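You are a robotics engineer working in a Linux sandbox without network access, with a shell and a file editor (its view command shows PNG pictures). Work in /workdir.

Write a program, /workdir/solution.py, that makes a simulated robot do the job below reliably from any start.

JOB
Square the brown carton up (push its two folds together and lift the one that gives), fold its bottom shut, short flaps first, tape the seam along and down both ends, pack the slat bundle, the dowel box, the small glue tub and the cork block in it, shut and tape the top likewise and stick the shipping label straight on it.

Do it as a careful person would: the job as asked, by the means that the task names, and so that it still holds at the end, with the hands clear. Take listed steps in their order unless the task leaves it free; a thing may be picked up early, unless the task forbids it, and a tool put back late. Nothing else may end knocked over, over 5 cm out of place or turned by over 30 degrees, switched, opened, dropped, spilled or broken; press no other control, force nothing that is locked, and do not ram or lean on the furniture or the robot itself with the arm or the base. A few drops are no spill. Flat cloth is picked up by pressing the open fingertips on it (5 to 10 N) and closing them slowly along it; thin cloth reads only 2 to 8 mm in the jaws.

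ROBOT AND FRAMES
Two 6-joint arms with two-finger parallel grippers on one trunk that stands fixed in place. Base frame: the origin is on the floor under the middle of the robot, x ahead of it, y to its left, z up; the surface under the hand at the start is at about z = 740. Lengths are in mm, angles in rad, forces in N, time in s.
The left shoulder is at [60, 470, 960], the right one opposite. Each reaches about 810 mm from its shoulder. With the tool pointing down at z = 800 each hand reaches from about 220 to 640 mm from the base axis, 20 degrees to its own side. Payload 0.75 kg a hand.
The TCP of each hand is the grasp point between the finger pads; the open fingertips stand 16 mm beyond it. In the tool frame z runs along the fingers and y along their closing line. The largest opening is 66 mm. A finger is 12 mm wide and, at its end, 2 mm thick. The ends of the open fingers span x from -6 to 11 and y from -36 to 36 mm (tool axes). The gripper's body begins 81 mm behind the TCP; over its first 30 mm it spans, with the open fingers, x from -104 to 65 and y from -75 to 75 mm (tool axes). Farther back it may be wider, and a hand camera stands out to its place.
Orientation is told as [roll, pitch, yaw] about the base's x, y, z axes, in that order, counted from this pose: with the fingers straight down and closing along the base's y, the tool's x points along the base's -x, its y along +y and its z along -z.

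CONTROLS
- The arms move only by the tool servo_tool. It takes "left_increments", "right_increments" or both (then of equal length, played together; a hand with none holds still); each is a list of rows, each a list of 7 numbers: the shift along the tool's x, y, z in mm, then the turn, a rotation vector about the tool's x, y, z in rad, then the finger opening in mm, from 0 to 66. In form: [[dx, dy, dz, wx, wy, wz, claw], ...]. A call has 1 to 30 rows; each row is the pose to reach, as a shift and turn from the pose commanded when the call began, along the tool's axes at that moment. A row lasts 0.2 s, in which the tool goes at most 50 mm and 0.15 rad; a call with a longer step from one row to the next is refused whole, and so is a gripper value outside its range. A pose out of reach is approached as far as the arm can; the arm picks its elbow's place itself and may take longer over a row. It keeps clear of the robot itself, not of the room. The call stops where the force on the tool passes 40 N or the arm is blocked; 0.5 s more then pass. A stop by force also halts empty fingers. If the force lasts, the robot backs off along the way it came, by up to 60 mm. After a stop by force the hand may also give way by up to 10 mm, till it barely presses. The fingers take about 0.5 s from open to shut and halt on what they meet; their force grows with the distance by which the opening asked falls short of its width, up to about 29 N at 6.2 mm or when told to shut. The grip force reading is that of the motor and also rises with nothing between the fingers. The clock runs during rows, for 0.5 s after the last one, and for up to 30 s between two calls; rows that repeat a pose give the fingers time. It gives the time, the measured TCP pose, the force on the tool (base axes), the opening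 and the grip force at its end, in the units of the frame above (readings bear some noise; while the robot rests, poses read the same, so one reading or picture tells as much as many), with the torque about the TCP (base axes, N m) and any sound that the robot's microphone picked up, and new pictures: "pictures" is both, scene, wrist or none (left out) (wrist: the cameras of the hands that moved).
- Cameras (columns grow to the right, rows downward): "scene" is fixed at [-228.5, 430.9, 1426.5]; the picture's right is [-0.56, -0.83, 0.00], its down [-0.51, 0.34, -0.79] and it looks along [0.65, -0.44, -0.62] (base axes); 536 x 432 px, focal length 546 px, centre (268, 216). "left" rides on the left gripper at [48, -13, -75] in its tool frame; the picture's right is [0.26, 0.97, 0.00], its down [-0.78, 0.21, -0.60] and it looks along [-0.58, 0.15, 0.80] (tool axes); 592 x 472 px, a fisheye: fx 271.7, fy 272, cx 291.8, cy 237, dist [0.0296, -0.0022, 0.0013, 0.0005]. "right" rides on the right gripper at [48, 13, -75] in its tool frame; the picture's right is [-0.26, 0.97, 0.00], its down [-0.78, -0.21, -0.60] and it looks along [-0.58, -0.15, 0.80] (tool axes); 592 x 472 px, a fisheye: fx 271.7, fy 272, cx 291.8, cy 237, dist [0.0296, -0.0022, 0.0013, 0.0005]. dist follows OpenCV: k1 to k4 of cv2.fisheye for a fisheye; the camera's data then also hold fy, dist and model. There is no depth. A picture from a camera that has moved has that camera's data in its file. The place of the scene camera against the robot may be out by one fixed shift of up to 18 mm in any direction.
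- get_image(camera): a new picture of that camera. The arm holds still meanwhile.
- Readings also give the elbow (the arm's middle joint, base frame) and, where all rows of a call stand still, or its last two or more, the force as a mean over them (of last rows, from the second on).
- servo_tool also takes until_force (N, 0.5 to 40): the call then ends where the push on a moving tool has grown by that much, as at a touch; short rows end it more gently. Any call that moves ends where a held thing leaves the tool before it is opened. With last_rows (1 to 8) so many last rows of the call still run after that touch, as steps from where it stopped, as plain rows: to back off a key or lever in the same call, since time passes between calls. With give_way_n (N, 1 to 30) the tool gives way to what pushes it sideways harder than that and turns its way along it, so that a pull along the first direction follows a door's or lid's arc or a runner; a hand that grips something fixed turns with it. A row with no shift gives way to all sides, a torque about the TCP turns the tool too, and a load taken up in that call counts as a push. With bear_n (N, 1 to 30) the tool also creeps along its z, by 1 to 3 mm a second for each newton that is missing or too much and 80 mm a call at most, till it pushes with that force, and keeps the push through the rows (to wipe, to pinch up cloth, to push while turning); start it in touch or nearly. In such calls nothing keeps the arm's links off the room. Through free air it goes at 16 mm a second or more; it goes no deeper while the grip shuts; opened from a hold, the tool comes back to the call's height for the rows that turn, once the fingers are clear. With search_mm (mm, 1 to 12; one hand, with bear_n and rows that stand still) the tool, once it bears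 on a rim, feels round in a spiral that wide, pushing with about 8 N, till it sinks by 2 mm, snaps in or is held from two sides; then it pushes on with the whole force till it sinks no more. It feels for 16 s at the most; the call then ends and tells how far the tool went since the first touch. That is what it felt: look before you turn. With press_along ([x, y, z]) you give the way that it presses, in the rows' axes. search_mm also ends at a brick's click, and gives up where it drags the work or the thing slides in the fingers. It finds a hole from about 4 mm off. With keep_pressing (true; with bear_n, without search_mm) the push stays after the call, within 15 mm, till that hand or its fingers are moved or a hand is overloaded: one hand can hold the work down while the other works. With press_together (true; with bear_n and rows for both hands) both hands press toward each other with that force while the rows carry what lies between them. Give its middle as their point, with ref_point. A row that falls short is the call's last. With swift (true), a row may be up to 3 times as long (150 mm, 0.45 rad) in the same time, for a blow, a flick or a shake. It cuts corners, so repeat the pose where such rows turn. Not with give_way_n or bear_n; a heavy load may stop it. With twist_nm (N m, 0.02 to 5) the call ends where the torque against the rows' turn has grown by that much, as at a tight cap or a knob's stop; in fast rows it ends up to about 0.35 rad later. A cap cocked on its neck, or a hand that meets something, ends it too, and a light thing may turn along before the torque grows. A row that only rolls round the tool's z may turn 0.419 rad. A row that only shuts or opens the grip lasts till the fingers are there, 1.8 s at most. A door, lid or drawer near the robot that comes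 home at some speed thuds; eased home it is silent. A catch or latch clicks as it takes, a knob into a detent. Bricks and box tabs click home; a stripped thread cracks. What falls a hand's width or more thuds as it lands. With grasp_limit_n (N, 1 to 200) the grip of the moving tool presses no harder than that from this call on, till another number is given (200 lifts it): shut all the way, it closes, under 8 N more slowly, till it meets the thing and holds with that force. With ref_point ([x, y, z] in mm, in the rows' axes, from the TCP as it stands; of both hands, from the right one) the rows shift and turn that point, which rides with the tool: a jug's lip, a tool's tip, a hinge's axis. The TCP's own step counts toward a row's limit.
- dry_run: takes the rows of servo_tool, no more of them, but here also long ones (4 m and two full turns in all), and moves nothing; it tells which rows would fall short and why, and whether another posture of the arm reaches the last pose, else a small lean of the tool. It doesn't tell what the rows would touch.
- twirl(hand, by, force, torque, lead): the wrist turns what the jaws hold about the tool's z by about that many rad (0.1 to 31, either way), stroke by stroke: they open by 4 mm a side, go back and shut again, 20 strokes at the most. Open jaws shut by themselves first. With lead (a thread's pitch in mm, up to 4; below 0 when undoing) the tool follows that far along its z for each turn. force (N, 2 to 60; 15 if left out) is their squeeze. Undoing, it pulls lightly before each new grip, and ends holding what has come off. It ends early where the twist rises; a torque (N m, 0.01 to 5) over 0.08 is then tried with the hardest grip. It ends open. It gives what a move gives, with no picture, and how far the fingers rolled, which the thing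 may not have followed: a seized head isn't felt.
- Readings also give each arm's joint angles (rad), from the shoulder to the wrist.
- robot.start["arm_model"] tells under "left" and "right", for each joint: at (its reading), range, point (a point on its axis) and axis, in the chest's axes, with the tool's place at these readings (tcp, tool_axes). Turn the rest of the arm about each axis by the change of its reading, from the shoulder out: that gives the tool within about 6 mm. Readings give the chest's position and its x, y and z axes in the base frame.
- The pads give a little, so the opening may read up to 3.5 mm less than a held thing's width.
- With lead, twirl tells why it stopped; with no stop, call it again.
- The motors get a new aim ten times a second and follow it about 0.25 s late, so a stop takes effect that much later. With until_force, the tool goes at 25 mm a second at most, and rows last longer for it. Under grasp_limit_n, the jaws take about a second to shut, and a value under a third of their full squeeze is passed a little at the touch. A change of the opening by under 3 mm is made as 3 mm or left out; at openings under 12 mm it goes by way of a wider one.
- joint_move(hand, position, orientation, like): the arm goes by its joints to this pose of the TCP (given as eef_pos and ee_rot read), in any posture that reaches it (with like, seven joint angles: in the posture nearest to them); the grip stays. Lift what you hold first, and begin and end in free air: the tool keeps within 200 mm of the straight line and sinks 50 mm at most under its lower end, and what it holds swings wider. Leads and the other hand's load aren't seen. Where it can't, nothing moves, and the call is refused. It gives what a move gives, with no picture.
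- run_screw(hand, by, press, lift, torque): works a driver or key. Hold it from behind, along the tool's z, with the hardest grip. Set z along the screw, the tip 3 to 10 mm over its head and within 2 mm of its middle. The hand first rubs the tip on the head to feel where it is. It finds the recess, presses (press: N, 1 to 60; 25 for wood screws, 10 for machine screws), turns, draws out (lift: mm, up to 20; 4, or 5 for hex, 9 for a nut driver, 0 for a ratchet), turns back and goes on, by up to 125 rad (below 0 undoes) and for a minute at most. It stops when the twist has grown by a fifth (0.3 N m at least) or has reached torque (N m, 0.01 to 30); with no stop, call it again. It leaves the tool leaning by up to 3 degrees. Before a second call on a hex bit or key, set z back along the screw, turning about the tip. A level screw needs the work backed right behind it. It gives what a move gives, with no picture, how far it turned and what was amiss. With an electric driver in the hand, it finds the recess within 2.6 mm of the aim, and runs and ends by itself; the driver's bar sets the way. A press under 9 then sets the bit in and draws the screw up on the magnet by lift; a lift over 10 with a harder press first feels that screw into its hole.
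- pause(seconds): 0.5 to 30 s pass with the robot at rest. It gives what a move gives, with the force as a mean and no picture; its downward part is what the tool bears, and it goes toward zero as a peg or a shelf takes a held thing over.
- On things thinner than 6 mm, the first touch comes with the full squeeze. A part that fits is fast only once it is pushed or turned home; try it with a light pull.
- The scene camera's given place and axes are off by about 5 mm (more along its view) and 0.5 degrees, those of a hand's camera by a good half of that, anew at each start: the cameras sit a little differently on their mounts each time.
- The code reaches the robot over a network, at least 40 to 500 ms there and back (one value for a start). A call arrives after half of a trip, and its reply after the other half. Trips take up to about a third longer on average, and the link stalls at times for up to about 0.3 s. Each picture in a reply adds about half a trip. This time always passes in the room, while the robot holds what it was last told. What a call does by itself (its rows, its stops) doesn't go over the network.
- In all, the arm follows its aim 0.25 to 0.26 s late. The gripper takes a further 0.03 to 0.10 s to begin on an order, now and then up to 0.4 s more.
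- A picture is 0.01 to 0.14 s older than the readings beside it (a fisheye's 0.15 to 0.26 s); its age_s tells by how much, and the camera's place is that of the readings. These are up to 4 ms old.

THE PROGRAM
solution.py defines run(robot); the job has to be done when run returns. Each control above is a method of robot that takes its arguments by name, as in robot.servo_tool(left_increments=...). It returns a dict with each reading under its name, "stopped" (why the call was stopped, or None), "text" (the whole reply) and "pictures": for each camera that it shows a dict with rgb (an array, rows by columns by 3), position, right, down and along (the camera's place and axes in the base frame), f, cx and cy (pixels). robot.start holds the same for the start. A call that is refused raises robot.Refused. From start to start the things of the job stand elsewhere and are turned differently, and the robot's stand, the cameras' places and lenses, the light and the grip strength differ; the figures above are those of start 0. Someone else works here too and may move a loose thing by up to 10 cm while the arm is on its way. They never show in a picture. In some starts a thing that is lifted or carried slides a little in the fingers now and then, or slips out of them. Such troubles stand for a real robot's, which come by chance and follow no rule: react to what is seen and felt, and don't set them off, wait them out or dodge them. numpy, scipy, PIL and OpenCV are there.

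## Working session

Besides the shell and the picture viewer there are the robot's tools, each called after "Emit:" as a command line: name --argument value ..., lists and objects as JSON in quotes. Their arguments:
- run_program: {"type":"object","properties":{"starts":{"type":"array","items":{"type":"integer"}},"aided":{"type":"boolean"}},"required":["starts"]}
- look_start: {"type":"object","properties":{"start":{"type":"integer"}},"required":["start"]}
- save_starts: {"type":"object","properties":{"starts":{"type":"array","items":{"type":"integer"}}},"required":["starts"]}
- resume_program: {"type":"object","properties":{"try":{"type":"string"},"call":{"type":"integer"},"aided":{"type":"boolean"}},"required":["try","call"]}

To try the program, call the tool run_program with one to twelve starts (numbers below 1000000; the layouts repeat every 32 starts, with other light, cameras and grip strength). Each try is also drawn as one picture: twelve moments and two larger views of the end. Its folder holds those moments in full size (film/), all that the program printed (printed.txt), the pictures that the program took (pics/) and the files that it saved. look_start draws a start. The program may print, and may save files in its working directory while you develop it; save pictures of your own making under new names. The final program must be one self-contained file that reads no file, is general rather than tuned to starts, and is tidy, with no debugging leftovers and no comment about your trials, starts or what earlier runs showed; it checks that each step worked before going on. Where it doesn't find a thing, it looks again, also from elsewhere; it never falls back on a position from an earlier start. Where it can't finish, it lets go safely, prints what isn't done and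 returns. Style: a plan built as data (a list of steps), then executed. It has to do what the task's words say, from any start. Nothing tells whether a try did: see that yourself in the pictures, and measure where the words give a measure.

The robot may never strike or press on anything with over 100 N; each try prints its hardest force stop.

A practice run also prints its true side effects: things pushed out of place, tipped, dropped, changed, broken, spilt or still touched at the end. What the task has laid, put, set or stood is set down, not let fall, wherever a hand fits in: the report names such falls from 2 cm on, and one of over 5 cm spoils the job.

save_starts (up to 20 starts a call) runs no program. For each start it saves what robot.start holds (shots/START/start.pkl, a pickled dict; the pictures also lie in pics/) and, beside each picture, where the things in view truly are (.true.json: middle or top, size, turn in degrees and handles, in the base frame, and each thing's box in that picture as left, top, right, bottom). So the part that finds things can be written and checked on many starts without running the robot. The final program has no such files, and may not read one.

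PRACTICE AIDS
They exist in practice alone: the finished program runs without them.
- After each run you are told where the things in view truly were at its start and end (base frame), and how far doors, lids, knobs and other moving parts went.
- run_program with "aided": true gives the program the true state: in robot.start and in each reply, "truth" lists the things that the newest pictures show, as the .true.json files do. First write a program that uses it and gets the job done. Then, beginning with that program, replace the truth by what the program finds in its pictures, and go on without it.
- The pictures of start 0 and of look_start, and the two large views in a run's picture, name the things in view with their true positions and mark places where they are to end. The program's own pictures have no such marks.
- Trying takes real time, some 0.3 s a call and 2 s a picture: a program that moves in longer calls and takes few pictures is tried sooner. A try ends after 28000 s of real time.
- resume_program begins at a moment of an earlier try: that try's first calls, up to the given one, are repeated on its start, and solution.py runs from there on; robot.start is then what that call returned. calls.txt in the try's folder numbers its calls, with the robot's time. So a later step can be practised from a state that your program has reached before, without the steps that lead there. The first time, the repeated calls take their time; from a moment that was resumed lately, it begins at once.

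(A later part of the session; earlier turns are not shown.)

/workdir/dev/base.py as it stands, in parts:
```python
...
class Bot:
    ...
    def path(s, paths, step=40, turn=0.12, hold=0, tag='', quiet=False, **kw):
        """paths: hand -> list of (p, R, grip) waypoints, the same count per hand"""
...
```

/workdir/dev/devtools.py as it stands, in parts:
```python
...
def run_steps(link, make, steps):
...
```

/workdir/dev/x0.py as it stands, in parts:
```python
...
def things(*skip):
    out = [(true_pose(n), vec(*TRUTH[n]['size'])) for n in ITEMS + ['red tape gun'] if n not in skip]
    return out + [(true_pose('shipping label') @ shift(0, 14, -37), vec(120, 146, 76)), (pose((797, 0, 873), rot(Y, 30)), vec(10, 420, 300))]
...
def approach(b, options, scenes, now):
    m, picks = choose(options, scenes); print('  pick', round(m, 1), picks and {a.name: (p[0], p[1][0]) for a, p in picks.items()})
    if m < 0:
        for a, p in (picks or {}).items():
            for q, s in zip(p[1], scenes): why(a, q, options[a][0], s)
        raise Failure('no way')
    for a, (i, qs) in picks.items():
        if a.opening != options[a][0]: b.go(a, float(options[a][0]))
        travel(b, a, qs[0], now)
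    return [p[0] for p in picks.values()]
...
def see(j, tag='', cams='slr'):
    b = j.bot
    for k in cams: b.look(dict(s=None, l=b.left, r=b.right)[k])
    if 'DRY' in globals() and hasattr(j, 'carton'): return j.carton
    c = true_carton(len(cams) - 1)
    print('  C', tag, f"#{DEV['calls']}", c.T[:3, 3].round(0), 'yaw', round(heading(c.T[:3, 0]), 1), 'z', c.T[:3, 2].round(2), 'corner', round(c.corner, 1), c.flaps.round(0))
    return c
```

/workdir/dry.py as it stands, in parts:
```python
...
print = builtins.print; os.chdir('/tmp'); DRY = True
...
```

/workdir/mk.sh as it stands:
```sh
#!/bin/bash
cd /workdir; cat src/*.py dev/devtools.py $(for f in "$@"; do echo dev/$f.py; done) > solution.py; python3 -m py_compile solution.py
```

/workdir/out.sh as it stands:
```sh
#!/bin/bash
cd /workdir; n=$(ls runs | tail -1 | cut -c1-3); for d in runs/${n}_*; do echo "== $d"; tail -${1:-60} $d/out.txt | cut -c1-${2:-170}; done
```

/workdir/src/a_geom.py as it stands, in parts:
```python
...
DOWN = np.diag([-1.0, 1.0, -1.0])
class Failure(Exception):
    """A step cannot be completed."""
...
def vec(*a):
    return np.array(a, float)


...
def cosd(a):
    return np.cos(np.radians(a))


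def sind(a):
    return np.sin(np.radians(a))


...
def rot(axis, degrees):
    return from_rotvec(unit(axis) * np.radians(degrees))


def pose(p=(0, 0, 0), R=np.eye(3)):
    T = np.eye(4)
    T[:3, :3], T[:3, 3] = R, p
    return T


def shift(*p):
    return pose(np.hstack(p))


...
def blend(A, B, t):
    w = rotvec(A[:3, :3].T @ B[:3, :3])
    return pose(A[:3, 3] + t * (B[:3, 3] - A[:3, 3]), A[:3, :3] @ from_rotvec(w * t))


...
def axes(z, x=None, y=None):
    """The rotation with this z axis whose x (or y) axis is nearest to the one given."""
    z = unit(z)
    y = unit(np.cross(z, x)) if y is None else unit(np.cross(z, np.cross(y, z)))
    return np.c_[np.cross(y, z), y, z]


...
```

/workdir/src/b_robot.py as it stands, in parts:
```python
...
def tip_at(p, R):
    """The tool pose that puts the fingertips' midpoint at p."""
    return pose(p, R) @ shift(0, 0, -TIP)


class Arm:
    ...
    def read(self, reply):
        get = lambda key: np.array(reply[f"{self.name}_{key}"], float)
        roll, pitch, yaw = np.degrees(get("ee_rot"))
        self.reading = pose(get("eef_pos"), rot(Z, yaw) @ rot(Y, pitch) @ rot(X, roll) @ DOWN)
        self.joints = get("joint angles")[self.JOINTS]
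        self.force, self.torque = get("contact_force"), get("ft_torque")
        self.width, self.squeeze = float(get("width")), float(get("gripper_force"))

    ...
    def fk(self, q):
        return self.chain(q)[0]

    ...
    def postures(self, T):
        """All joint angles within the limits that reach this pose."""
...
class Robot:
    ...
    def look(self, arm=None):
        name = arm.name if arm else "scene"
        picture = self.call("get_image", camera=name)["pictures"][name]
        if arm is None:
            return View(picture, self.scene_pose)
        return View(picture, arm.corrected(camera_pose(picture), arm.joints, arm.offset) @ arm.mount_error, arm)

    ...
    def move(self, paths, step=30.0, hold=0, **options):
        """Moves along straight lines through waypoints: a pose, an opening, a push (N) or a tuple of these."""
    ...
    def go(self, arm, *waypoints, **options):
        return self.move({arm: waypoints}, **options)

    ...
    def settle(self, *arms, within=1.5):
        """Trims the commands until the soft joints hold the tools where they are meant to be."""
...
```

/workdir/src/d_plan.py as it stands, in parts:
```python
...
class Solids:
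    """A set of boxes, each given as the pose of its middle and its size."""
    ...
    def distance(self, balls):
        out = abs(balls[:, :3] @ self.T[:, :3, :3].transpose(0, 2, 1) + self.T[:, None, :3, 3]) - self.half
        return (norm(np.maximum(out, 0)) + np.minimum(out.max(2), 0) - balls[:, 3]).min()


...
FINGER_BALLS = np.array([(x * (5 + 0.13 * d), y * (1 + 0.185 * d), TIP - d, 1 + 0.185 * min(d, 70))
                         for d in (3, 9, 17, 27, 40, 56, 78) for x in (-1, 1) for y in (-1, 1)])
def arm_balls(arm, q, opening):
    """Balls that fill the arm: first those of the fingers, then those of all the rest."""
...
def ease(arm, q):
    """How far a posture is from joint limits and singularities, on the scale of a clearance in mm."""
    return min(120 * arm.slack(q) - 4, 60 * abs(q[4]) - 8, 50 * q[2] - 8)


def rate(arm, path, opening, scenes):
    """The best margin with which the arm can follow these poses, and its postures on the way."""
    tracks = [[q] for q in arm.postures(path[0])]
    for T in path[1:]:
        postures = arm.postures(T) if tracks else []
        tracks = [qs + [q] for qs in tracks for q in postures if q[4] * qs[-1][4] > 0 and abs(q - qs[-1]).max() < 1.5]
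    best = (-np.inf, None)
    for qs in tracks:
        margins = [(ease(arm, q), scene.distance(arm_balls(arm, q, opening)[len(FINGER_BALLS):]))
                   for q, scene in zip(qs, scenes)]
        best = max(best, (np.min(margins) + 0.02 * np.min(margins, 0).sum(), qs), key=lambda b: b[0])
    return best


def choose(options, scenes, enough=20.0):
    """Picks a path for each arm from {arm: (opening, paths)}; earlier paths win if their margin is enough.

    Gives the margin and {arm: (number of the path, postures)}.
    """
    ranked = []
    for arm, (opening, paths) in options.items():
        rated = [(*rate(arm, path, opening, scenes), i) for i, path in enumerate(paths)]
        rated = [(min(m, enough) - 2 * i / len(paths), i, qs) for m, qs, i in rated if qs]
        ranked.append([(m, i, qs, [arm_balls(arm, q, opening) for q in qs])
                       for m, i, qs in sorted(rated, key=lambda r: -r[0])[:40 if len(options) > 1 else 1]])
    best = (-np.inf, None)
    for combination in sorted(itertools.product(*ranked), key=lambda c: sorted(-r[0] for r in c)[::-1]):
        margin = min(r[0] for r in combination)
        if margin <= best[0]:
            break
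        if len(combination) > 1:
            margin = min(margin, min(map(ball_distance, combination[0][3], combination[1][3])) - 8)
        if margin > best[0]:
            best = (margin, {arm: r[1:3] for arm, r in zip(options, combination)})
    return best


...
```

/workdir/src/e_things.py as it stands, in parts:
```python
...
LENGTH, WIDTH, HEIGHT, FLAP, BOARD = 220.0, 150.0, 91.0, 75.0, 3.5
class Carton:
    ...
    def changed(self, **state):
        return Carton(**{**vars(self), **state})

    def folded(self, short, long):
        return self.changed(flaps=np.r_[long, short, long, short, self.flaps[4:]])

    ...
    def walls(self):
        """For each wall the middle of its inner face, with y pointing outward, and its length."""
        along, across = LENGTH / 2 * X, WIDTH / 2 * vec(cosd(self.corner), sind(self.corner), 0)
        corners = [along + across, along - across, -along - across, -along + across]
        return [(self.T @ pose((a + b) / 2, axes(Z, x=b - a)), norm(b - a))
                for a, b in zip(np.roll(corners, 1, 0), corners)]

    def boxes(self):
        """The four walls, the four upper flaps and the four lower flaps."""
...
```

Emit:
resume_program --try "042_start15" --call 96 --aided true

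```text
start 15: the program ran to its end; ended at 202 s after 37 calls; force stops 1, the hardest at 42 N; side effects: pk carton left bottom is still touched; pk carton right bottom is still touched; picture: runs/043_start15/film.png
truly, at the start (base frame, mm): brown carton middle [433.0, 75.0, 742.0], turned -90.0 degrees; slat bundle middle [451.0, 364.0, 755.0], turned -178.0 degrees; brown carton inside top [393.0, 75.0, 818.0], turned -90.0 degrees; dowel box middle [431.0, 476.0, 757.0], turned 71.0 degrees; small glue tub middle [609.0, 54.0, 757.0], turned 3.0 degrees; cork block middle [610.0, 206.0, 754.0], turned 98.0 degrees; shipping label middle [493.0, -445.0, 815.0], turned -90.0 degrees; brown carton back bottom flap middle [349.0, -75.0, 751.0], turned to 0.0 degrees (shut 90.0, open 0.0); brown carton back wall middle [433.0, -75.0, 751.0], turned to 178.0 degrees (shut 90.0, open 0.0); brown carton left wall middle [433.0, 110.0, 748.0], turned to 2.0 degrees (shut 90.0, open 0.0); brown carton left top flap middle [513.0, 110.0, 748.0], turned to 0.0 degrees (shut 90.0, open 0.0); brown carton left bottom flap middle [353.0, 110.0, 748.0], turned to 0.0 degrees (shut 90.0, open 0.0); brown carton front bottom flap middle [349.0, 75.0, 742.0], turned to 0.0 degrees (shut 90.0, open 0.0); brown carton back top flap middle [517.0, -75.0, 751.0], turned to 0.0 degrees (shut 90.0, open 0.0); brown carton front top flap middle [517.0, 75.0, 742.0], turned to 0.0 degrees (shut 90.0, open 0.0); red tape gun middle [462.0, -291.0, 769.0], turned 10.0 degrees
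truly, at the end (base frame, mm): brown carton middle [338.0, -73.0, 861.0], turned -9.0 degrees; slat bundle middle [451.0, 364.0, 755.0], turned -178.0 degrees; brown carton inside top [349.0, 3.0, 901.0], turned -9.0 degrees; dowel box middle [431.0, 476.0, 757.0], turned 71.0 degrees; small glue tub middle [609.0, 54.0, 757.0], turned 3.0 degrees; cork block middle [610.0, 206.0, 754.0], turned 98.0 degrees; shipping label middle [493.0, -445.0, 815.0], turned -90.0 degrees; brown carton left bottom flap middle [301.0, -33.0, 941.0], turned to 8.8 degrees (shut 90.0, open 0.0); brown carton right wall middle [518.0, -64.0, 861.0], turned to 28.5 degrees (shut 90.0, open 0.0); brown carton front bottom flap middle [337.0, -77.0, 945.0], turned to -6.7 degrees (shut 90.0, open 0.0); brown carton right bottom flap middle [517.0, -62.0, 941.0], turned to 3.5 degrees (shut 90.0, open 0.0); brown carton left wall middle [299.0, -27.0, 861.0], turned to 28.5 degrees (shut 90.0, open 0.0); brown carton back wall middle [479.0, -18.0, 861.0], turned to 151.5 degrees (shut 90.0, open 0.0); brown carton back bottom flap middle [480.0, -17.0, 945.0], turned to -1.8 degrees (shut 90.0, open 0.0); brown carton right top flap middle [518.0, -64.0, 782.0], turned to -0.0 degrees (shut 90.0, open 0.0); brown carton back top flap middle [480.0, -18.0, 778.0], turned to -0.8 degrees (shut 90.0, open 0.0)
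truly, parts that move: brown carton back bottom flap turns from 90 (shut) to 0 (open) degrees: 0 at the start, -5.3 to 0.7 on the way, -1.8 at the end; brown carton back wall turns from 90 (shut) to 0 (open) degrees: 178 at the start, 97.8 to 178 on the way, 151.5 at the end; brown carton left wall turns from 90 (shut) to 0 (open) degrees: 2 at the start, 2 to 82.2 on the way, 28.5 at the end; brown carton left top flap turns from 90 (shut) to 0 (open) degrees: 0 at the start, 0 to 0 on the way, 0 at the end; brown carton left bottom flap turns from 90 (shut) to 0 (open) degrees: 0 at the start, 0 to 8.8 on the way, 8.8 at the end; brown carton front bottom flap turns from 90 (shut) to 0 (open) degrees: 0 at the start, -6.7 to 0.3 on the way, -6.7 at the end; brown carton back top flap turns from 90 (shut) to 0 (open) degrees: 0 at the start, -1.6 to 0.1 on the way, -0.8 at the end; brown carton front top flap turns from 90 (shut) to 0 (open) degrees: 0 at the start, -0.1 to 0.4 on the way, -0.1 at the end
```

```bash
cd /workdir && ./out.sh 40 200 | sed 's/array//g'
```

```text
== runs/043_start15
restored 042_start15/ck_152.7_376.pkl stand 0.2
  pick 10.6 {'left': (104, ([ 1.09,  0.09,  1.99, -0.63,  0.43,  2.72])), 'right': (104, ([0.36, 0.92, 0.62, 0.69, 1.92, 2.51]))}
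dict_values([(24, -8, 25), (24, -8, 25)])
0 [([-1., -0., -1.]), ([ 2., -1., -1.])] [([-8.,  1., -0.]), ([ 7., 16.,  1.])]
  C  #108 [409. -53. 863.] yaw -44.8 z [ 0. -0.  1.] corner 81.8 [-1.  1.  0.  1.  0. -0.  0.  0.]
15 [([-1., -0., -3.]), ([ 4.,  0., -2.])] [([-7.,  2., -1.]), ([ 7., 15.,  0.])]
  C  #111 [411. -54. 863.] yaw -33.8 z [-0. -0.  1.] corner 63.7 [-1.  4.  0.  3.  0. -0.  0.  0.]
30 [([-2.,  0., -2.]), ([ 5.,  0., -1.])] [([-10.,   1.,  -0.]), ([ 7., 15.,  1.])]
  C  #114 [411. -53. 863.] yaw -25.3 z [-0.  0.  1.] corner 52.4 [-1.  3.  0.  3.  0. -0.  0.  0.]
60 [([-1.,  0., -1.]), ([ 5.,  1., -0.])] [([-9.,  2., -1.]), ([ 6., 14.,  1.])]
  C  #117 [412. -53. 863.] yaw -14.9 z [ 0. -0.  1.] corner 38.1 [-1.  3. -0.  2.  0. -0.  0.  0.]
90 [([-2.,  2.,  1.]), ([5., 0., 0.])] [([-8.,  0.,  1.]), ([ 2.,  1., -2.])]
  C  #120 [411. -53. 863.] yaw -9.5 z [-0.  0.  1.] corner 36.5 [-1.  2. -0.  2. -0. -0.  0.  0.]
settled [([0., 1., 1.]), ([1., 1., 0.])] [([-9.,  2.,  2.]), ([ 6., 16.,  0.])]
  C  #124 [410. -53. 863.] yaw -10.1 z [0. 0. 1.] corner 34.0 [-1.  2. -0.  2. -0. -0. -0.  0.]
back [([-0.,  0., -1.]), ([ 1.,  0., -0.])] [([ 9., -2., -1.]), ([ -5., -14.,  -2.])]
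  C  #127 [414. -60. 863.] yaw -11.2 z [-0.  0.  1.] corner 54.0 [-1.  1. -0.  1.  0. -0.  0.  0.]
115 [([ 6., -4., 17.]), ([ 5.,  1., 16.])] [([-8.,  1., 12.]), ([4., 7., 9.])]
  C  #130 [411. -57. 863.] yaw -8.7 z [0. 0. 1.] corner 33.4 [-5.  8. -5.  8. -2. -0. -0.  0.]
  ! 133 stopped in row 2 (left hand): the force on the tool passed its limit at 42 N (the readings are from after the stop); the commanded pose is now the measured one ['stopped in row 2 (left hand): 
FAILURE short stopped in row 2 (left hand): the force on the tool passed its limit at 42 N (the readings are from after the stop); the commanded pose is now the measured one
```

```bash
cd /workdir
cat > dev/x2.py <<'EOF'
def on_flap(c, i, phi, r, side, tilt, lean, roll, back=0):
    W = c.walls()[i][0] @ shift(side, BOARD / 2, HEIGHT / 2 - BOARD * (i % 2))
    R = rot(X, -tilt) @ rot(Y, lean) @ rot(Z, roll) @ DOWN
    F = rot(X, phi)
    return W @ tip_at(F @ vec(0, BOARD / 2 + back + abs(F[:, 1] @ R[:, :2]) @ (6, 2), r), R)
def short(j):
    b = j.bot; L, R = b.arms
    c0 = j.carton; c = c0.changed(corner=90)
    tilt = lambda p: np.interp(p, (0, 45, 90, 120), (60, 40, 15, 3))
    rad = lambda p: np.interp(p, (60, 90, 120, 143), (62, 48, 30, 20))
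    A = (0, 0, 45, 90, 120, 143); backs = (25, 0, 0, 0, 0, 0)
    scenes = [Solids(things() + c.folded(p, 0).boxes()) for p in A]
    wall = {L: 3, R: 1}
    F = lambda a, p, k=0: on_flap(c, wall[a], p, rad(p), 0, tilt(p), 0, 90, k)
    for a in b.arms: print(a.name, F(a, 0)[:3, 0], [[round(ease(a, q)) for q in a.postures(F(a, p, k))] for p, k in zip(A, backs)])
    approach(b, {a: (56, [[F(a, p, k) for p, k in zip(A, backs)]]) for a in b.arms}, scenes, scenes[0])
    def both(tag): print(tag, [((a.now - a.aim)[:3, 3] @ c.T[:3, :3]).round(0) for a in b.arms], [(a.force @ c.T[:3, :3]).round(0) for a in b.arms], end=''); return see(j, '', 'lr')
    def to(ps, k=0): b.move({a: [F(a, p, k) for p in ps] for a in b.arms}, step=6, hold=2)
    b.settle(L, R)
    last = 0
    for stops in ((0, 10, 20, 30, 60, 90), (115,), (130,), (143,)):
        for p in stops:
            to(np.linspace(last, p, 2 + int(abs(p - last) / 10))); last = p; k = both(p)
            if abs(k.T[2, 3] - c.T[2, 3]) > 6 or k.corner < 75: raise Failure('sank')
        b.settle(L, R, within=3); both('settled')
        for a in b.arms: a.trim = np.zeros(6)
        to(np.linspace(last, last - 70, 8)); last -= 70; both('back')
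    b.move({a: [a.aim @ shift(0, 0, -25)] for a in b.arms}); j.carton = see(j, 'free')
def run(link): run_steps(link, Job, 'cal square more stand short')
EOF
./mk.sh x0 x2; python3 dry.py 42 stand | cut -c1-200 | grep -v '  C '
```

```text
left [ 0.35 -0.35  0.87] [[13, 13], [12, 12], [25, 25], [23], [20], [20]]
right [-0.35  0.35  0.87] [[], [], [28, 2], [37, 24], [39, -1], [39, -1]]
  pick -inf None
FAILURE short no way
```

```bash
cd /workdir && sed -i 's/(0, 45, 90, 120), (60, 40, 15, 3)/(0, 45, 90, 120), (27, 35, 15, 3)/; s/backs = (25, 0/backs = (12, 0/' dev/x2.py; ./mk.sh x0 x2; python3 dry.py 42 stand | cut -c1-200 | grep -v '  C '
```

```text
left [ 0.63 -0.63  0.45] [[39, 4], [38, 3], [32, 13], [23], [20], [20]]
right [-0.63  0.63  0.45] [[8], [14], [28, 4], [37, 24], [39, -1], [39, -1]]
  pick 7.9 {'left': (0, array([ 1.09,  0.2 ,  1.64, -0.18,  0.85, -2.74])), 'right': (0, array([0.46, 0.98, 0.31, 0.49, 1.96, 1.41]))}
0 [array([0., 0., 0.]), array([0., 0., 0.])] [array([10., -1.,  2.]), array([ 1.,  2., -0.])]10 [array([0., 0., 0.]), array([-0.,  0., -0.])] [array([10., -1.,  2.]), array([ 1.,  2., -0.])]20 [array(
```

Emit:
resume_program --try "042_start15" --call 96 --aided true

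```text
start 15: the program ran to its end; ended at 168 s after 15 calls; force stops 0; side effects: pk carton left bottom is still touched; pk carton right bottom is still touched; picture: runs/044_start15/film.png
truly, at the start (base frame, mm): brown carton middle [433.0, 75.0, 742.0], turned -90.0 degrees; slat bundle middle [451.0, 364.0, 755.0], turned -178.0 degrees; brown carton inside top [393.0, 75.0, 818.0], turned -90.0 degrees; dowel box middle [431.0, 476.0, 757.0], turned 71.0 degrees; small glue tub middle [609.0, 54.0, 757.0], turned 3.0 degrees; cork block middle [610.0, 206.0, 754.0], turned 98.0 degrees; shipping label middle [493.0, -445.0, 815.0], turned -90.0 degrees; brown carton back bottom flap middle [349.0, -75.0, 751.0], turned to 0.0 degrees (shut 90.0, open 0.0); brown carton back wall middle [433.0, -75.0, 751.0], turned to 178.0 degrees (shut 90.0, open 0.0); brown carton left wall middle [433.0, 110.0, 748.0], turned to 2.0 degrees (shut 90.0, open 0.0); brown carton left top flap middle [513.0, 110.0, 748.0], turned to 0.0 degrees (shut 90.0, open 0.0); brown carton left bottom flap middle [353.0, 110.0, 748.0], turned to 0.0 degrees (shut 90.0, open 0.0); brown carton front bottom flap middle [349.0, 75.0, 742.0], turned to 0.0 degrees (shut 90.0, open 0.0); brown carton back top flap middle [517.0, -75.0, 751.0], turned to 0.0 degrees (shut 90.0, open 0.0); brown carton front top flap middle [517.0, 75.0, 742.0], turned to 0.0 degrees (shut 90.0, open 0.0); red tape gun middle [462.0, -291.0, 769.0], turned 10.0 degrees
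truly, at the end (base frame, mm): brown carton middle [353.0, -107.0, 861.0], turned -27.0 degrees; slat bundle middle [451.0, 364.0, 755.0], turned -178.0 degrees; brown carton inside top [387.0, -39.0, 901.0], turned -27.0 degrees; dowel box middle [431.0, 476.0, 757.0], turned 71.0 degrees; small glue tub middle [609.0, 54.0, 757.0], turned 3.0 degrees; cork block middle [610.0, 206.0, 754.0], turned 98.0 degrees; shipping label middle [493.0, -445.0, 815.0], turned -90.0 degrees; brown carton right bottom flap middle [503.0, -100.0, 941.0], turned to 6.7 degrees (shut 90.0, open 0.0); brown carton left bottom flap middle [311.0, -5.0, 941.0], turned to 6.8 degrees (shut 90.0, open 0.0); brown carton right wall middle [507.0, -103.0, 861.0], turned to 71.5 degrees (shut 90.0, open 0.0); brown carton left wall middle [307.0, -2.0, 861.0], turned to 71.5 degrees (shut 90.0, open 0.0); brown carton back bottom flap middle [461.0, 3.0, 945.0], turned to -1.2 degrees (shut 90.0, open 0.0); brown carton front bottom flap middle [353.0, -107.0, 945.0], turned to 0.3 degrees (shut 90.0, open 0.0); brown carton back wall middle [461.0, 2.0, 861.0], turned to 108.6 degrees (shut 90.0, open 0.0); brown carton right top flap middle [507.0, -103.0, 782.0], turned to -0.0 degrees (shut 90.0, open 0.0); brown carton left top flap middle [307.0, -2.0, 782.0], turned to 0.0 degrees (shut 90.0, open 0.0)
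truly, parts that move: brown carton back bottom flap turns from 90 (shut) to 0 (open) degrees: 0 at the start, -1.2 to 0 on the way, -1.2 at the end; brown carton back wall turns from 90 (shut) to 0 (open) degrees: 178 at the start, 98 to 178 on the way, 108.6 at the end; brown carton left wall turns from 90 (shut) to 0 (open) degrees: 2 at the start, 2 to 82 on the way, 71.5 at the end; brown carton left top flap turns from 90 (shut) to 0 (open) degrees: 0 at the start, 0 to 0 on the way, 0 at the end; brown carton left bottom flap turns from 90 (shut) to 0 (open) degrees: 0 at the start, 0 to 6.8 on the way, 6.8 at the end; brown carton front bottom flap turns from 90 (shut) to 0 (open) degrees: 0 at the start, 0 to 0.3 on the way, 0.3 at the end; brown carton back top flap turns from 90 (shut) to 0 (open) degrees: 0 at the start, 0 to 0 on the way, 0 at the end; brown carton front top flap turns from 90 (shut) to 0 (open) degrees: 0 at the start, 0 to 0.4 on the way, 0.4 at the end
```

```bash
cd /workdir && ./out.sh 40 280 | sed 's/array//g; s/[][()]//g; s/\.,//g; s/\. / /g; s/  */ /g'
```

```text
== runs/044_start15
restored 042_start15/ck_152.7_376.pkl stand 0.2
left 0.63 -0.63 0.45 39, 4, 38, 3, 32, 13, 23, 20, 20
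right -0.63 0.63 0.45 8, 14, 28, 4, 37, 24, 39, -1, 39, -1
 pick 7.9 {'left': 0, 1.09, 0.2 , 1.64, -0.18, 0.85, -2.74, 'right': 0, 0.46, 0.98, 0.31, 0.49, 1.96, 1.41}
0 -1 -2 2 2 -1 -0 -9 1 -1 7 16 2 C #108 409 -53 863 yaw -36.7 z -0 -0 1 corner 82.0 -1 2 0 2 0 -0 0 0.
10 -1 -2 0 5 -0 -0 -9 3 -1 7 16 2 C #111 407 -57 863 yaw -26.6 z -0 0 1 corner 71.5 -1 7 0 7 0 -0 0 0.
FAILURE short sank
```

```bash
cd /workdir
cat > dev/x2.py <<'EOF'
def on_flap(c, i, phi, r, tilt, lean, roll, opening, back=0, side=0):
    """the outer finger's pad edge on the flap"""
    W = c.walls()[i][0] @ shift(side, BOARD / 2, HEIGHT / 2 - BOARD * (i % 2))
    p = rot(X, phi) @ vec(0, BOARD / 2 + back + 2 * max(0, -cosd(phi + tilt)), r)
    return W @ pose(p, rot(X, -tilt)) @ tip_at(-Y * opening / 2, rot(Z, roll) @ rot(Y, lean) @ DOWN)
def short(j):
    b = j.bot; L, R = b.arms
    c0 = j.carton; c = c0.changed(corner=90)
    tilt = lambda p: np.interp(p, (0, 45, 90, 143), (22, 28, 28, 10))
    rad = lambda p: np.interp(p, (75, 120, 143), (62, 50, 38))
    A = (0, 0, 45, 90, 120, 143)
    scenes = [Solids(things() + c.folded(p, 0).boxes()) for p in A]
    wall = {L: 3, R: 1}
    plans = [(l, r) for l in (0, -8, -14) for r in (0, 180)]
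    F = lambda a, pl, p, k=0: on_flap(c, wall[a], p, rad(p), tilt(p), np.interp(p, (90, 130), (0, pl[0])), pl[1], 22, k)
    paths = {a: [[shift(0, 0, 22) @ F(a, pl, 0, 8)] + [F(a, pl, p) for p in A[1:]] for pl in plans] for a in b.arms}
    ii = approach(b, {a: (22, paths[a]) for a in b.arms}, scenes, scenes[0])
    pl = {a: plans[i] for a, i in zip(b.arms, ii)}; print(pl.values())
    def both(tag): print(tag, [((a.now - a.aim)[:3, 3] @ c.T[:3, :3]).round(0) for a in b.arms], [(a.force @ c.T[:3, :3]).round(0) for a in b.arms], end=''); return see(j, '', 'lr')
    def to(ps, k=0): b.move({a: [F(a, pl[a], p, k) for p in ps] for a in b.arms}, step=6, hold=2)
    b.settle(L, R); to([0], 5)
    last = 0
    for stops in ((0, 10, 20, 30, 45, 60, 90), (115,), (130,), (143,)):
        for p in stops:
            to(np.linspace(last, p, 2 + int(abs(p - last) / 10))); last = p; k = both(p)
            if abs(k.T[2, 3] - c.T[2, 3]) > 6 or k.corner < 75: raise Failure('sank')
        b.settle(L, R, within=3); both('settled')
        for a in b.arms: a.trim = np.zeros(6)
        to(np.linspace(last, last - 70, 8)); last -= 70; both('back')
    b.move({a: [a.aim @ shift(0, 0, -25)] for a in b.arms}); j.carton = see(j, 'free')
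def run(link): run_steps(link, Job, 'cal square more stand short')
EOF
cat > o.sh <<'EOF'
#!/bin/bash
/workdir/out.sh ${1:-40} 400 | sed 's/array//g; s/[][()]//g; s/\.,//g; s/\. / /g; s/-0 /0 /g; s/np.float64//g; s/  */ /g' | cut -c1-${2:-170}
EOF
chmod +x o.sh; ./mk.sh x0 x2; python3 dry.py 42 stand | sed 's/\[array[^]]*\]), array[^]]*\])\]//g' | cut -c1-200 | grep -v '  C '
```

```text
  pick -inf None
FAILURE short no way
```

```bash
cd /workdir && python3 - <<'EOF'
s=open('dev/x2.py').read()
s=s.replace("back=0, side=0):","back=0, spin=0, side=0):").replace("pose(p, rot(X, -tilt)) @","pose(p, rot(X, phi) @ rot(Y, spin) @ rot(X, -tilt - phi)) @")
s=s.replace("plans = [(l, r) for l in","plans = [(l, r, s) for s in (0, 20, -20, 35, -35) for l in").replace("pl[1], 22, k)","pl[1], 22, k, np.interp(p, (0, 60), (pl[2], 0)))")
open('dev/x2.py','w').write(s)
EOF
./mk.sh x0 x2; python3 dry.py 42 stand | sed 's/\[array[^]]*\]), array[^]]*\])\]//g' | cut -c1-200 | grep -v '  C '
```

```text
  pick -0.8 {'left': (0, array([ 1.07,  0.3 ,  1.39, -0.12,  1.08,  1.89])), 'right': (7, array([ 0.49,  0.49,  1.13,  0.48,  1.33, -0.44]))}
   why left ease 57 ball [ 263.   19. 1077.   15.] [ 52.   9. -78.] 90
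   why left ease 54 ball [ 269.   14. 1055.   15.] [ 52.   9. -78.] 67
   why left ease 46 ball [ 294.  -11. 1034.   15.] [ 52.   9. -78.] 41
   why left ease 41 ball [304. -22. 992.  15.] [ 52.   9. -78.] 9
   why left ease 52 ball [ 391.   73. 1006.   21.] [ -77.    7. -112.] 1
   why left ease 50 ball [ 390.   75. 1004.   21.] [ -77.    7. -112.] -1
   why right ease 49 ball [ 449. -209. 1060.   15.] [ 52.   9. -78.] 68
   why right ease 52 ball [ 444. -203. 1038.   15.] [ 52.   9. -78.] 44
   why right ease 32 ball [ 452. -173. 1031.   15.] [ 52.  -9. -78.] 37
   why right ease 37 ball [ 440. -158.  992.   15.] [ 52.  -9. -78.] 9
   why right ease 40 ball [ 536.  -71. 1006.   21.] [ -77.   -7. -112.] 1
   why right ease 41 ball [ 537.  -73. 1004.   21.] [ -77.   -7. -112.] -1
FAILURE short no way
```

```bash
cd /workdir && sed -i 's/(62, 50, 38)/(62, 42, 31)/' dev/x2.py; ./mk.sh x0 x2; python3 dry.py 42 stand | sed 's/\[array[^]]*\]), array[^]]*\])\]//g' | cut -c1-200 | grep -v '  C '
```

```text
  pick 4.9 {'left': (0, array([ 1.07,  0.3 ,  1.39, -0.12,  1.08,  1.89])), 'right': (7, array([ 0.49,  0.49,  1.13,  0.48,  1.33, -0.44]))}
dict_values([(0, 0, 0), (0, 180, 20)])
0  10  20  30  45  60  90  settled  back  115  settled  back  130  settled  back  143  settled  back  ok short 61.0
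```

Emit:
resume_program --try "042_start15" --call 96 --aided true

```text
start 15: the program ran to its end; ended at 228 s after 71 calls; force stops 0; side effects: none; picture: runs/045_start15/film.png
truly, at the start (base frame, mm): brown carton middle [433.0, 75.0, 742.0], turned -90.0 degrees; slat bundle middle [451.0, 364.0, 755.0], turned -178.0 degrees; brown carton inside top [393.0, 75.0, 818.0], turned -90.0 degrees; dowel box middle [431.0, 476.0, 757.0], turned 71.0 degrees; small glue tub middle [609.0, 54.0, 757.0], turned 3.0 degrees; cork block middle [610.0, 206.0, 754.0], turned 98.0 degrees; shipping label middle [493.0, -445.0, 815.0], turned -90.0 degrees; brown carton back bottom flap middle [349.0, -75.0, 751.0], turned to 0.0 degrees (shut 90.0, open 0.0); brown carton back wall middle [433.0, -75.0, 751.0], turned to 178.0 degrees (shut 90.0, open 0.0); brown carton left wall middle [433.0, 110.0, 748.0], turned to 2.0 degrees (shut 90.0, open 0.0); brown carton left top flap middle [513.0, 110.0, 748.0], turned to 0.0 degrees (shut 90.0, open 0.0); brown carton left bottom flap middle [353.0, 110.0, 748.0], turned to 0.0 degrees (shut 90.0, open 0.0); brown carton front bottom flap middle [349.0, 75.0, 742.0], turned to 0.0 degrees (shut 90.0, open 0.0); brown carton back top flap middle [517.0, -75.0, 751.0], turned to 0.0 degrees (shut 90.0, open 0.0); brown carton front top flap middle [517.0, 75.0, 742.0], turned to 0.0 degrees (shut 90.0, open 0.0); red tape gun middle [462.0, -291.0, 769.0], turned 10.0 degrees
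truly, at the end (base frame, mm): brown carton middle [355.0, -102.0, 861.0], turned -45.0 degrees; slat bundle middle [451.0, 364.0, 755.0], turned -178.0 degrees; brown carton inside top [409.0, -48.0, 901.0], turned -45.0 degrees; dowel box middle [431.0, 476.0, 757.0], turned 71.0 degrees; small glue tub middle [609.0, 54.0, 757.0], turned 3.0 degrees; cork block middle [610.0, 206.0, 754.0], turned 98.0 degrees; shipping label middle [493.0, -445.0, 815.0], turned -90.0 degrees; brown carton right bottom flap middle [465.0, -103.0, 913.0], turned to 75.4 degrees (shut 90.0, open 0.0); brown carton left bottom flap middle [359.0, 1.0, 906.0], turned to 85.8 degrees (shut 90.0, open 0.0); brown carton back bottom flap middle [469.0, 2.0, 945.0], turned to -1.5 degrees (shut 90.0, open 0.0); brown carton front bottom flap middle [354.0, -102.0, 945.0], turned to -1.5 degrees (shut 90.0, open 0.0); brown carton left wall middle [333.0, 30.0, 861.0], turned to 87.4 degrees (shut 90.0, open 0.0); brown carton right wall middle [490.0, -130.0, 861.0], turned to 87.4 degrees (shut 90.0, open 0.0); brown carton back wall middle [469.0, 1.0, 861.0], turned to 92.6 degrees (shut 90.0, open 0.0); brown carton left top flap middle [333.0, 30.0, 782.0], turned to 0.0 degrees (shut 90.0, open 0.0); brown carton right top flap middle [490.0, -130.0, 782.0], turned to -0.0 degrees (shut 90.0, open 0.0)
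truly, parts that move: brown carton back bottom flap turns from 90 (shut) to 0 (open) degrees: 0 at the start, -2.7 to 0 on the way, -1.5 at the end; brown carton back wall turns from 90 (shut) to 0 (open) degrees: 178 at the start, 92.4 to 178 on the way, 92.6 at the end; brown carton left wall turns from 90 (shut) to 0 (open) degrees: 2 at the start, 2 to 87.6 on the way, 87.4 at the end; brown carton left top flap turns from 90 (shut) to 0 (open) degrees: 0 at the start, 0 to 0 on the way, 0 at the end; brown carton left bottom flap turns from 90 (shut) to 0 (open) degrees: 0 at the start, 0 to 146.1 on the way, 85.8 at the end; brown carton front bottom flap turns from 90 (shut) to 0 (open) degrees: 0 at the start, -3.1 to 0.3 on the way, -1.5 at the end; brown carton back top flap turns from 90 (shut) to 0 (open) degrees: 0 at the start, 0 to 0 on the way, 0 at the end; brown carton front top flap turns from 90 (shut) to 0 (open) degrees: 0 at the start, 0 to 0.4 on the way, 0.4 at the end
```

```bash
cd /workdir && ./o.sh
```

```text
== runs/045_start15
restored 042_start15/ck_152.7_376.pkl stand 0.2
 pick 4.9 {'left': 0, 1.07, 0.3 , 1.39, -0.12, 1.08, 1.89, 'right': 7, 0.49, 0.49, 1.13, 0.48, 1.33, -0.44}
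dict_values0, 0, 0, 0, 180, 20
0 -1 1 -5 1 0 -1 -9 1 -2 5 10 1 C #109 409 -53 864 yaw -44.7 z 0 0 1 corner 81.9 -1 1 0 1 0 0 0 0.
10 -3 0 -5 9 -1 1 -11 2 -1 -1 -11 -3 C #112 411 -55 863 yaw -44.7 z 0 0 1 corner 81.9 -1 6 0 7 0 0 0 0.
20 -5 -1 -3 14 -1 3 -11 1 0 1 -11 0 C #115 412 -57 863 yaw -44.8 z 0 0 1 corner 82.9 -1 12 0 14 0 0 0 0.
30 -5 -3 -2 15 0 4 -11 2 1 1 -12 -1 C #118 412 -57 863 yaw -44.8 z 0 0 1 corner 82.9 -1 21 0 24 0 0 0 0.
45 -4 -4 -1 13 2 6 -13 1 2 0 -13 0 C #121 413 -57 863 yaw -44.7 z 0 0 1 corner 83.5 -2 37 -2 40 0 0 0 0.
60 -3 -4 1 11 2 5 -12 2 3 3 -4 4 C #124 413 -58 864 yaw -45.3 z 0 0 1 corner 85.1 -3 54 -3 56 0 0 0 0.
90 1 -1 8 3 1 7 6 -1 6 1 1 7 C #127 415 -59 863 yaw -45.3 z 0 0 1 corner 87.3 -2 83 -2 82 0 0 0 0.
settled 1 0 -1 1 1 -2 -1 -1 5 2 2 5 C #130 414 -58 863 yaw -45.6 z 0 0 1 corner 87.6 -2 91 -2 92 0 0 0 0.
back 1 1 -2 2 0 -2 10 -2 1 3 14 1 C #133 413 -57 864 yaw -45.7 z 0 0 1 corner 87.6 -2 46 -2 46 0 0 0 0.
115 5 1 8 -9 1 4 -6 1 3 -1 7 1 C #136 413 -57 863 yaw -45.7 z 0 0 1 corner 87.5 -2 105 -2 104 0 0 0 0.
settled -1 1 -2 2 1 2 5 0 4 0 15 2 C #140 413 -57 863 yaw -45.7 z 0 0 1 corner 87.5 -2 110 -2 121 0 0 0 0.
back 1 1 -1 1 1 -3 11 -2 0 2 11 0 C #143 412 -57 863 yaw -45.5 z 0 0 1 corner 87.2 -2 61 -2 65 0 0 0 0.
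130 5 2 7 -12 0 4 -6 1 1 -2 10 1 C #146 413 -57 863 yaw -45.5 z 0 0 1 corner 87.4 -2 113 -2 118 0 0 0 0.
settled -1 2 -2 1 0 1 4 0 4 -3 0 -3 C #150 412 -57 863 yaw -45.6 z 0 0 1 corner 87.4 -2 123 -2 137 0 0 0 0.
back 0 0 -2 -2 0 -4 8 -1 -2 -2 -10 -4 C #153 413 -56 863 yaw -45.5 z 0 0 1 corner 87.4 -2 69 -2 75 0 0 0 0.
143 5 1 7 -13 2 3 -5 1 2 -2 5 0 C #156 412 -56 863 yaw -45.3 z 0 0 1 corner 87.3 -2 120 -2 130 0 0 0 0.
settled 0 1 1 -2 0 -1 5 1 7 -3 16 2 C #160 411 -56 863 yaw -45.4 z 0 0 1 corner 87.5 -2 134 -2 146 0 0 0 0.
back 0 -1 -2 0 1 0 -1 0 -4 0 -2 -3 C #163 412 -55 863 yaw -45.5 z 0 0 1 corner 87.4 -2 75 -2 86 0 0 0 0.
 C free #167 412 -55 863 yaw -45.5 z 0 0 1 corner 87.4 -2 75 -2 86 0 0 0 0.
CK short call 167 t=228
```

```bash
cd /workdir
cat > dev/x4.py <<'EOF'
def long(j):
    b = j.bot; L, R = b.arms
    c = j.carton; S = 80
    wall = {L: 0, R: 2}; rad = {L: 62, R: 50}; side = {L: 48, R: -32}; op = {L: 26, R: 32}
    sx = {a: -abs(side[a]) * (c.walls()[wall[a]][0][:3, 0] @ c.T[:3, 0]) for a in b.arms}
    tilt = lambda a, p: np.interp(p, (0, 45, 90), (25, 35, 30 if a is L else 38))
    A = (0, 0, 45, 70, 90)
    scenes = [Solids(things() + c.folded(S, p).boxes()) for p in A]
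    plans = [(r, s) for s in (0, 20, -20, 35, -35) for r in (0, 180)]
    O = lambda a, p: op[a] if a is L or p < 65 else 0.
    F = lambda a, pl, p, k=0: on_flap(c, wall[a], p, rad[a], tilt(a, p), 0, pl[0], O(a, p), k, pl[1], sx[a])
    N = lambda a, p: -c.walls()[wall[a]][0][:3, :3] @ rot(X, p)[:, 1] * min(p / 25, 1) * 450 / rad[a]
    def hold(pl): return c.T @ tip_at(vec(-48, 0, 47.25 + 3), axes(vec(sind(30), 0, -cosd(30)), y=F(L, pl, 90)[:3, 1] @ c.T[:3, 1] * Y))
    paths = {a: [[shift(0, 0, 90 - rad[a]) @ F(a, pl, 0, 8)] + [F(a, pl, p) for p in A[1:]] + [hold(pl) if a is L else F(a, pl, 90)] for pl in plans] for a in b.arms}
    keep = [i for i, p in enumerate(paths[L]) if p[-1][2, 0] > 0]
    ii = approach(b, {L: (26, [paths[L][i] for i in keep]), R: (0, paths[R])}, scenes + scenes[-1:], scenes[0])
    pl = {L: plans[keep[ii[0]]], R: plans[ii[1]]}; print(pl.values())
    def both(tag): print(tag, [((a.now - a.aim)[:3, 3] @ c.T[:3, :3]).round(0) for a in b.arms], [(a.force @ c.T[:3, :3]).round(0) for a in b.arms], end=''); return see(j, '', 'lr')
    def to(ps, k=0): b.move({a: [(F(a, pl[a], p, k), N(a, p), O(a, p)) for p in ps] for a in b.arms}, step=6, hold=2)
    b.go(R, 32.); b.settle(L, R); to([0], 5)
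    last = 0
    for p in (10, 20, 35, 60, 90):
        to(np.linspace(last, p, 2 + int(abs(p - last) / 5))); last = p; k = both(p)
        if abs(k.T[2, 3] - c.T[2, 3]) > 6 or k.corner < 75: raise Failure('sank')
    b.go(L, (hold(pl[L]), -9 * Z, 28.), step=8); b.move({L: [-18 * Z], R: [0 * Z]}, hold=2); both('hold')
    b.go(R, shift(0, 0, 20) @ R.aim, R.aim @ shift(0, 0, -80)); j.carton = both('left only'); b.look()
def run(link): run_steps(link, Job, 'cal square more stand short long')
EOF
./mk.sh x0 x2 x4; python3 dry.py 45 short | sed 's/\[array[^]]*\]), array[^]]*\])\]//g' | cut -c1-200 | grep -v '  C '
```

```text
  pick -inf None
FAILURE long no way
```

```bash
cd /workdir && python3 - <<'EOF'
s=open('dev/x0.py').read()
s=s.replace("    if m < 0:\n","""    if m < 0:
        if not picks:
            for a, (w, paths) in options.items():
                for p in paths[:12]: print('   ', a.name, [[round(ease(a, q)) * 1 for q in a.postures(T)] for T in p])
""")
open('dev/x0.py','w').write(s)
EOF
./mk.sh x0 x2 x4; python3 dry.py 45 short | cut -c1-200 | grep -v '  C '
```

```text
  pick -inf None
    left [[], [], [2, 4], [-2, 17], [21], [34, 4]]
    left [[], [], [], [26, 26], [23, 40], [34, 4]]
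    left [[7, 42], [11, 46], [22, 27], [], [], [34, 4]]
    left [[], [], [], [30, 30], [48, 45], [34, 4]]
    left [[40, 48], [43, 43], [34, 34], [], [], [34, 4]]
    right [[51], [44], [28, 5], [21, 13], [16, 16], [16, 16]]
    right [[51], [44], [28, 5], [21, 13], [16, 16], [16, 16]]
    right [[60, 41], [54, 44], [30, 22], [20], [17, 17], [17, 17]]
    right [[60, 41], [54, 44], [30, 22], [20], [17, 17], [17, 17]]
    right [[47, 38], [40, 40], [25], [27, 27], [30, 30], [30, 30]]
    right [[47, 38], [40, 40], [25], [27, 27], [30, 30], [30, 30]]
    right [[68, 61], [63, 63], [30, 30], [23, 16], [27, 27], [27, 27]]
    right [[68, 61], [63, 63], [30, 30], [23, 16], [27, 27], [27, 27]]
    right [[49, 49], [44, 44], [22], [33, 28], [43, 11], [43, 11]]
    right [[49, 49], [44, 44], [22], [28, 33], [11, 43], [11, 43]]
FAILURE long no way
```

```bash
cd /workdir && sed -i 's/plans = \[(r, s) for s in (0, 20, -20, 35, -35) for r in (0, 180)\]/plans = [(r, s, e) for s in (0, 20, -20, 35, -35) for e in (0, 20, -20) for r in (0, 180)]/; s/k, pl\[1\], sx\[a\])/k, np.interp(p, (20, 80), pl[1:]), sx[a])/; s/(25, 35, 30 if a is L else 38)/(22, 30, 22 if a is L else 42)/' dev/x4.py; ./mk.sh x0 x2 x4; python3 dry.py 45 short | sed 's/\[array[^]]*\]), array[^]]*\])\]//g' | cut -c1-200 | grep -v '  C '
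```

```text
  pick -inf None
    left [[], [], [], [4, 12], [3, 18], [34, 4]]
    left [[], [], [], [16, 16], [33, 32], [34, 4]]
    left [[], [], [18], [0, 5], [], [34, 4]]
    left [[], [], [], [11, 14], [3, 18], [34, 4]]
    left [[], [], [], [16, 16], [33, 32], [34, 4]]
    left [[], [], [], [7], [], [34, 4]]
    left [[3, 40], [6, 41], [-1, 23], [-3, 11], [3, 18], [34, 4]]
    left [[3, 40], [6, 41], [8], [16, 16], [33, 32], [34, 4]]
    left [[3, 40], [6, 41], [20, 29], [6, 3], [], [34, 4]]
    left [[], [], [], [14, 14], [3, 18], [34, 4]]
    left [[], [], [], [17, 17], [33, 32], [34, 4]]
    left [[], [], [], [8], [], [34, 4]]
    right [[55], [48], [36, -3], [21, 13], [10, 10], [10, 10]]
    right [[55], [48], [36, -3], [21, 13], [10, 10], [10, 10]]
    right [[55], [48], [37, 6], [20], [11, 11], [11, 11]]
    right [[55], [48], [37, 6], [20], [11, 11], [11, 11]]
    right [[55], [48], [35], [25, 25], [28, 23], [28, 23]]
    right [[55], [48], [35], [25, 25], [23, 28], [23, 28]]
    right [[64, 37], [58, 40], [37, 9], [20, 7], [10, 10], [10, 10]]
    right [[64, 37], [58, 40], [37, 9], [20, 7], [10, 10], [10, 10]]
    right [[64, 37], [58, 40], [38, 18], [20], [11, 11], [11, 11]]
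    right [[64, 37], [58, 40], [38, 18], [20], [11, 11], [11, 11]]
    right [[64, 37], [58, 40], [36, 1], [24, 24], [28, 23], [28, 23]]
    right [[64, 37], [58, 40], [36, 1], [24, 24], [23, 28], [23, 28]]
FAILURE long no way
```

```bash
cd /workdir && python3 - <<'EOF'
s=open('src/d_plan.py').read()
i=s.index("def rate("); k=s.index("def choose(")
s=s[:i]+'''def continued(arm, q, T, depth=3):
    """The posture that a straight move from q to the pose ends in, if there is one."""
    ends = [end for end in arm.postures(T) if end[4] * q[4] > 0 and ease(arm, end) > 0]
    if not ends or abs(ends[0] - q).max() < 0.7:
        return ends[0] if ends else None
    halfway = continued(arm, q, blend(arm.fk(q), T, 0.5), depth - 1) if depth else None
    return None if halfway is None else continued(arm, halfway, T, depth - 1)


def rate(arm, path, opening, scenes):
    """The best margin with which the arm can follow these poses, and its postures on the way."""
    best = (-np.inf, None)
    for q in arm.postures(path[0]):
        qs = [q]
        while len(qs) < len(path) and qs[-1] is not None:
            qs.append(continued(arm, qs[-1], path[len(qs)]))
        if qs[-1] is not None:
            margins = [(ease(arm, q), scene.distance(arm_balls(arm, q, opening)[len(FINGER_BALLS):]))
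                       for q, scene in zip(qs, scenes)]
            best = max(best, (np.min(margins) + 0.02 * np.min(margins, 0).sum(), qs), key=lambda b: b[0])
    return best


'''+s[k:]
open('src/d_plan.py','w').write(s)
s=open('dev/x0.py').read()
s=s.replace("for p in paths[:12]: print('   ', a.name, [[round(ease(a, q)) * 1 for q in a.postures(T)] for T in p])","""if choose({a: (w, paths)}, scenes)[1]: continue
                for p in sorted(paths, key=lambda p: sum(not a.postures(T) for T in p))[:2]: print('   ', a.name, [[q[3:].round(1).tolist() for q in a.postures(T)] for T in p])""")
open('dev/x0.py','w').write(s)
EOF
./mk.sh x0 x2 x4; python3 dry.py 45 short | sed 's/\[array[^]]*\]), array[^]]*\])\]//g' | cut -c1-300 | grep -v '  C '
```

```text
  pick -inf None
    left [[[0.4, 1.3, 2.9], [-2.7, -1.3, -0.2]], [[0.4, 1.2, 2.9], [-2.7, -1.2, -0.2]], [[0.5, 1.6, 3.0], [-2.6, -1.6, -0.2]], [[0.5, 1.7, -3.1], [-2.7, -1.7, 0.0]], [[0.4, 1.6, -3.0], [-2.8, -1.6, 0.1]], [[-0.2, 0.7, -2.8], [3.0, -0.7, 0.3]]]
    left [[[0.4, 1.3, 2.9], [-2.7, -1.3, -0.2]], [[0.4, 1.2, 2.9], [-2.7, -1.2, -0.2]], [[-2.6, -1.7, 0.0]], [[0.4, 1.7, -2.8], [-2.7, -1.7, 0.3]], [[0.4, 1.4, -2.8], [-2.8, -1.4, 0.4]], [[-0.2, 0.7, -2.8], [3.0, -0.7, 0.3]]]
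FAILURE long no way
```

```bash
cd /workdir && sed -i 's/if p\[-1\]\[2, 0\] > 0\]/if p[-1][2, 0] < 0]/; s/side = {L: 48, R: -32}/side = {L: 62, R: -42}/; s/vec(-48, 0, 47.25 + 3)/vec(-62, 0, 47.25 + 3)/' dev/x4.py; ./mk.sh x0 x2 x4; python3 dry.py 45 short | sed 's/\[array[^]]*\]), array[^]]*\])\]//g' | cut -c1-300 | grep -v '  C '
```

```text
  pick 6.4 {'left': (7, array([ 0.72,  0.49,  1.1 ,  0.43,  1.26, -0.22])), 'right': (3, array([ 1.02,  0.15,  1.57, -0.1 ,  1.05,  1.84]))}
dict_values([(0, -20, 20), (180, 0, 20)])
10  20  35  60  90  hold  left only  ok long 31.6
```

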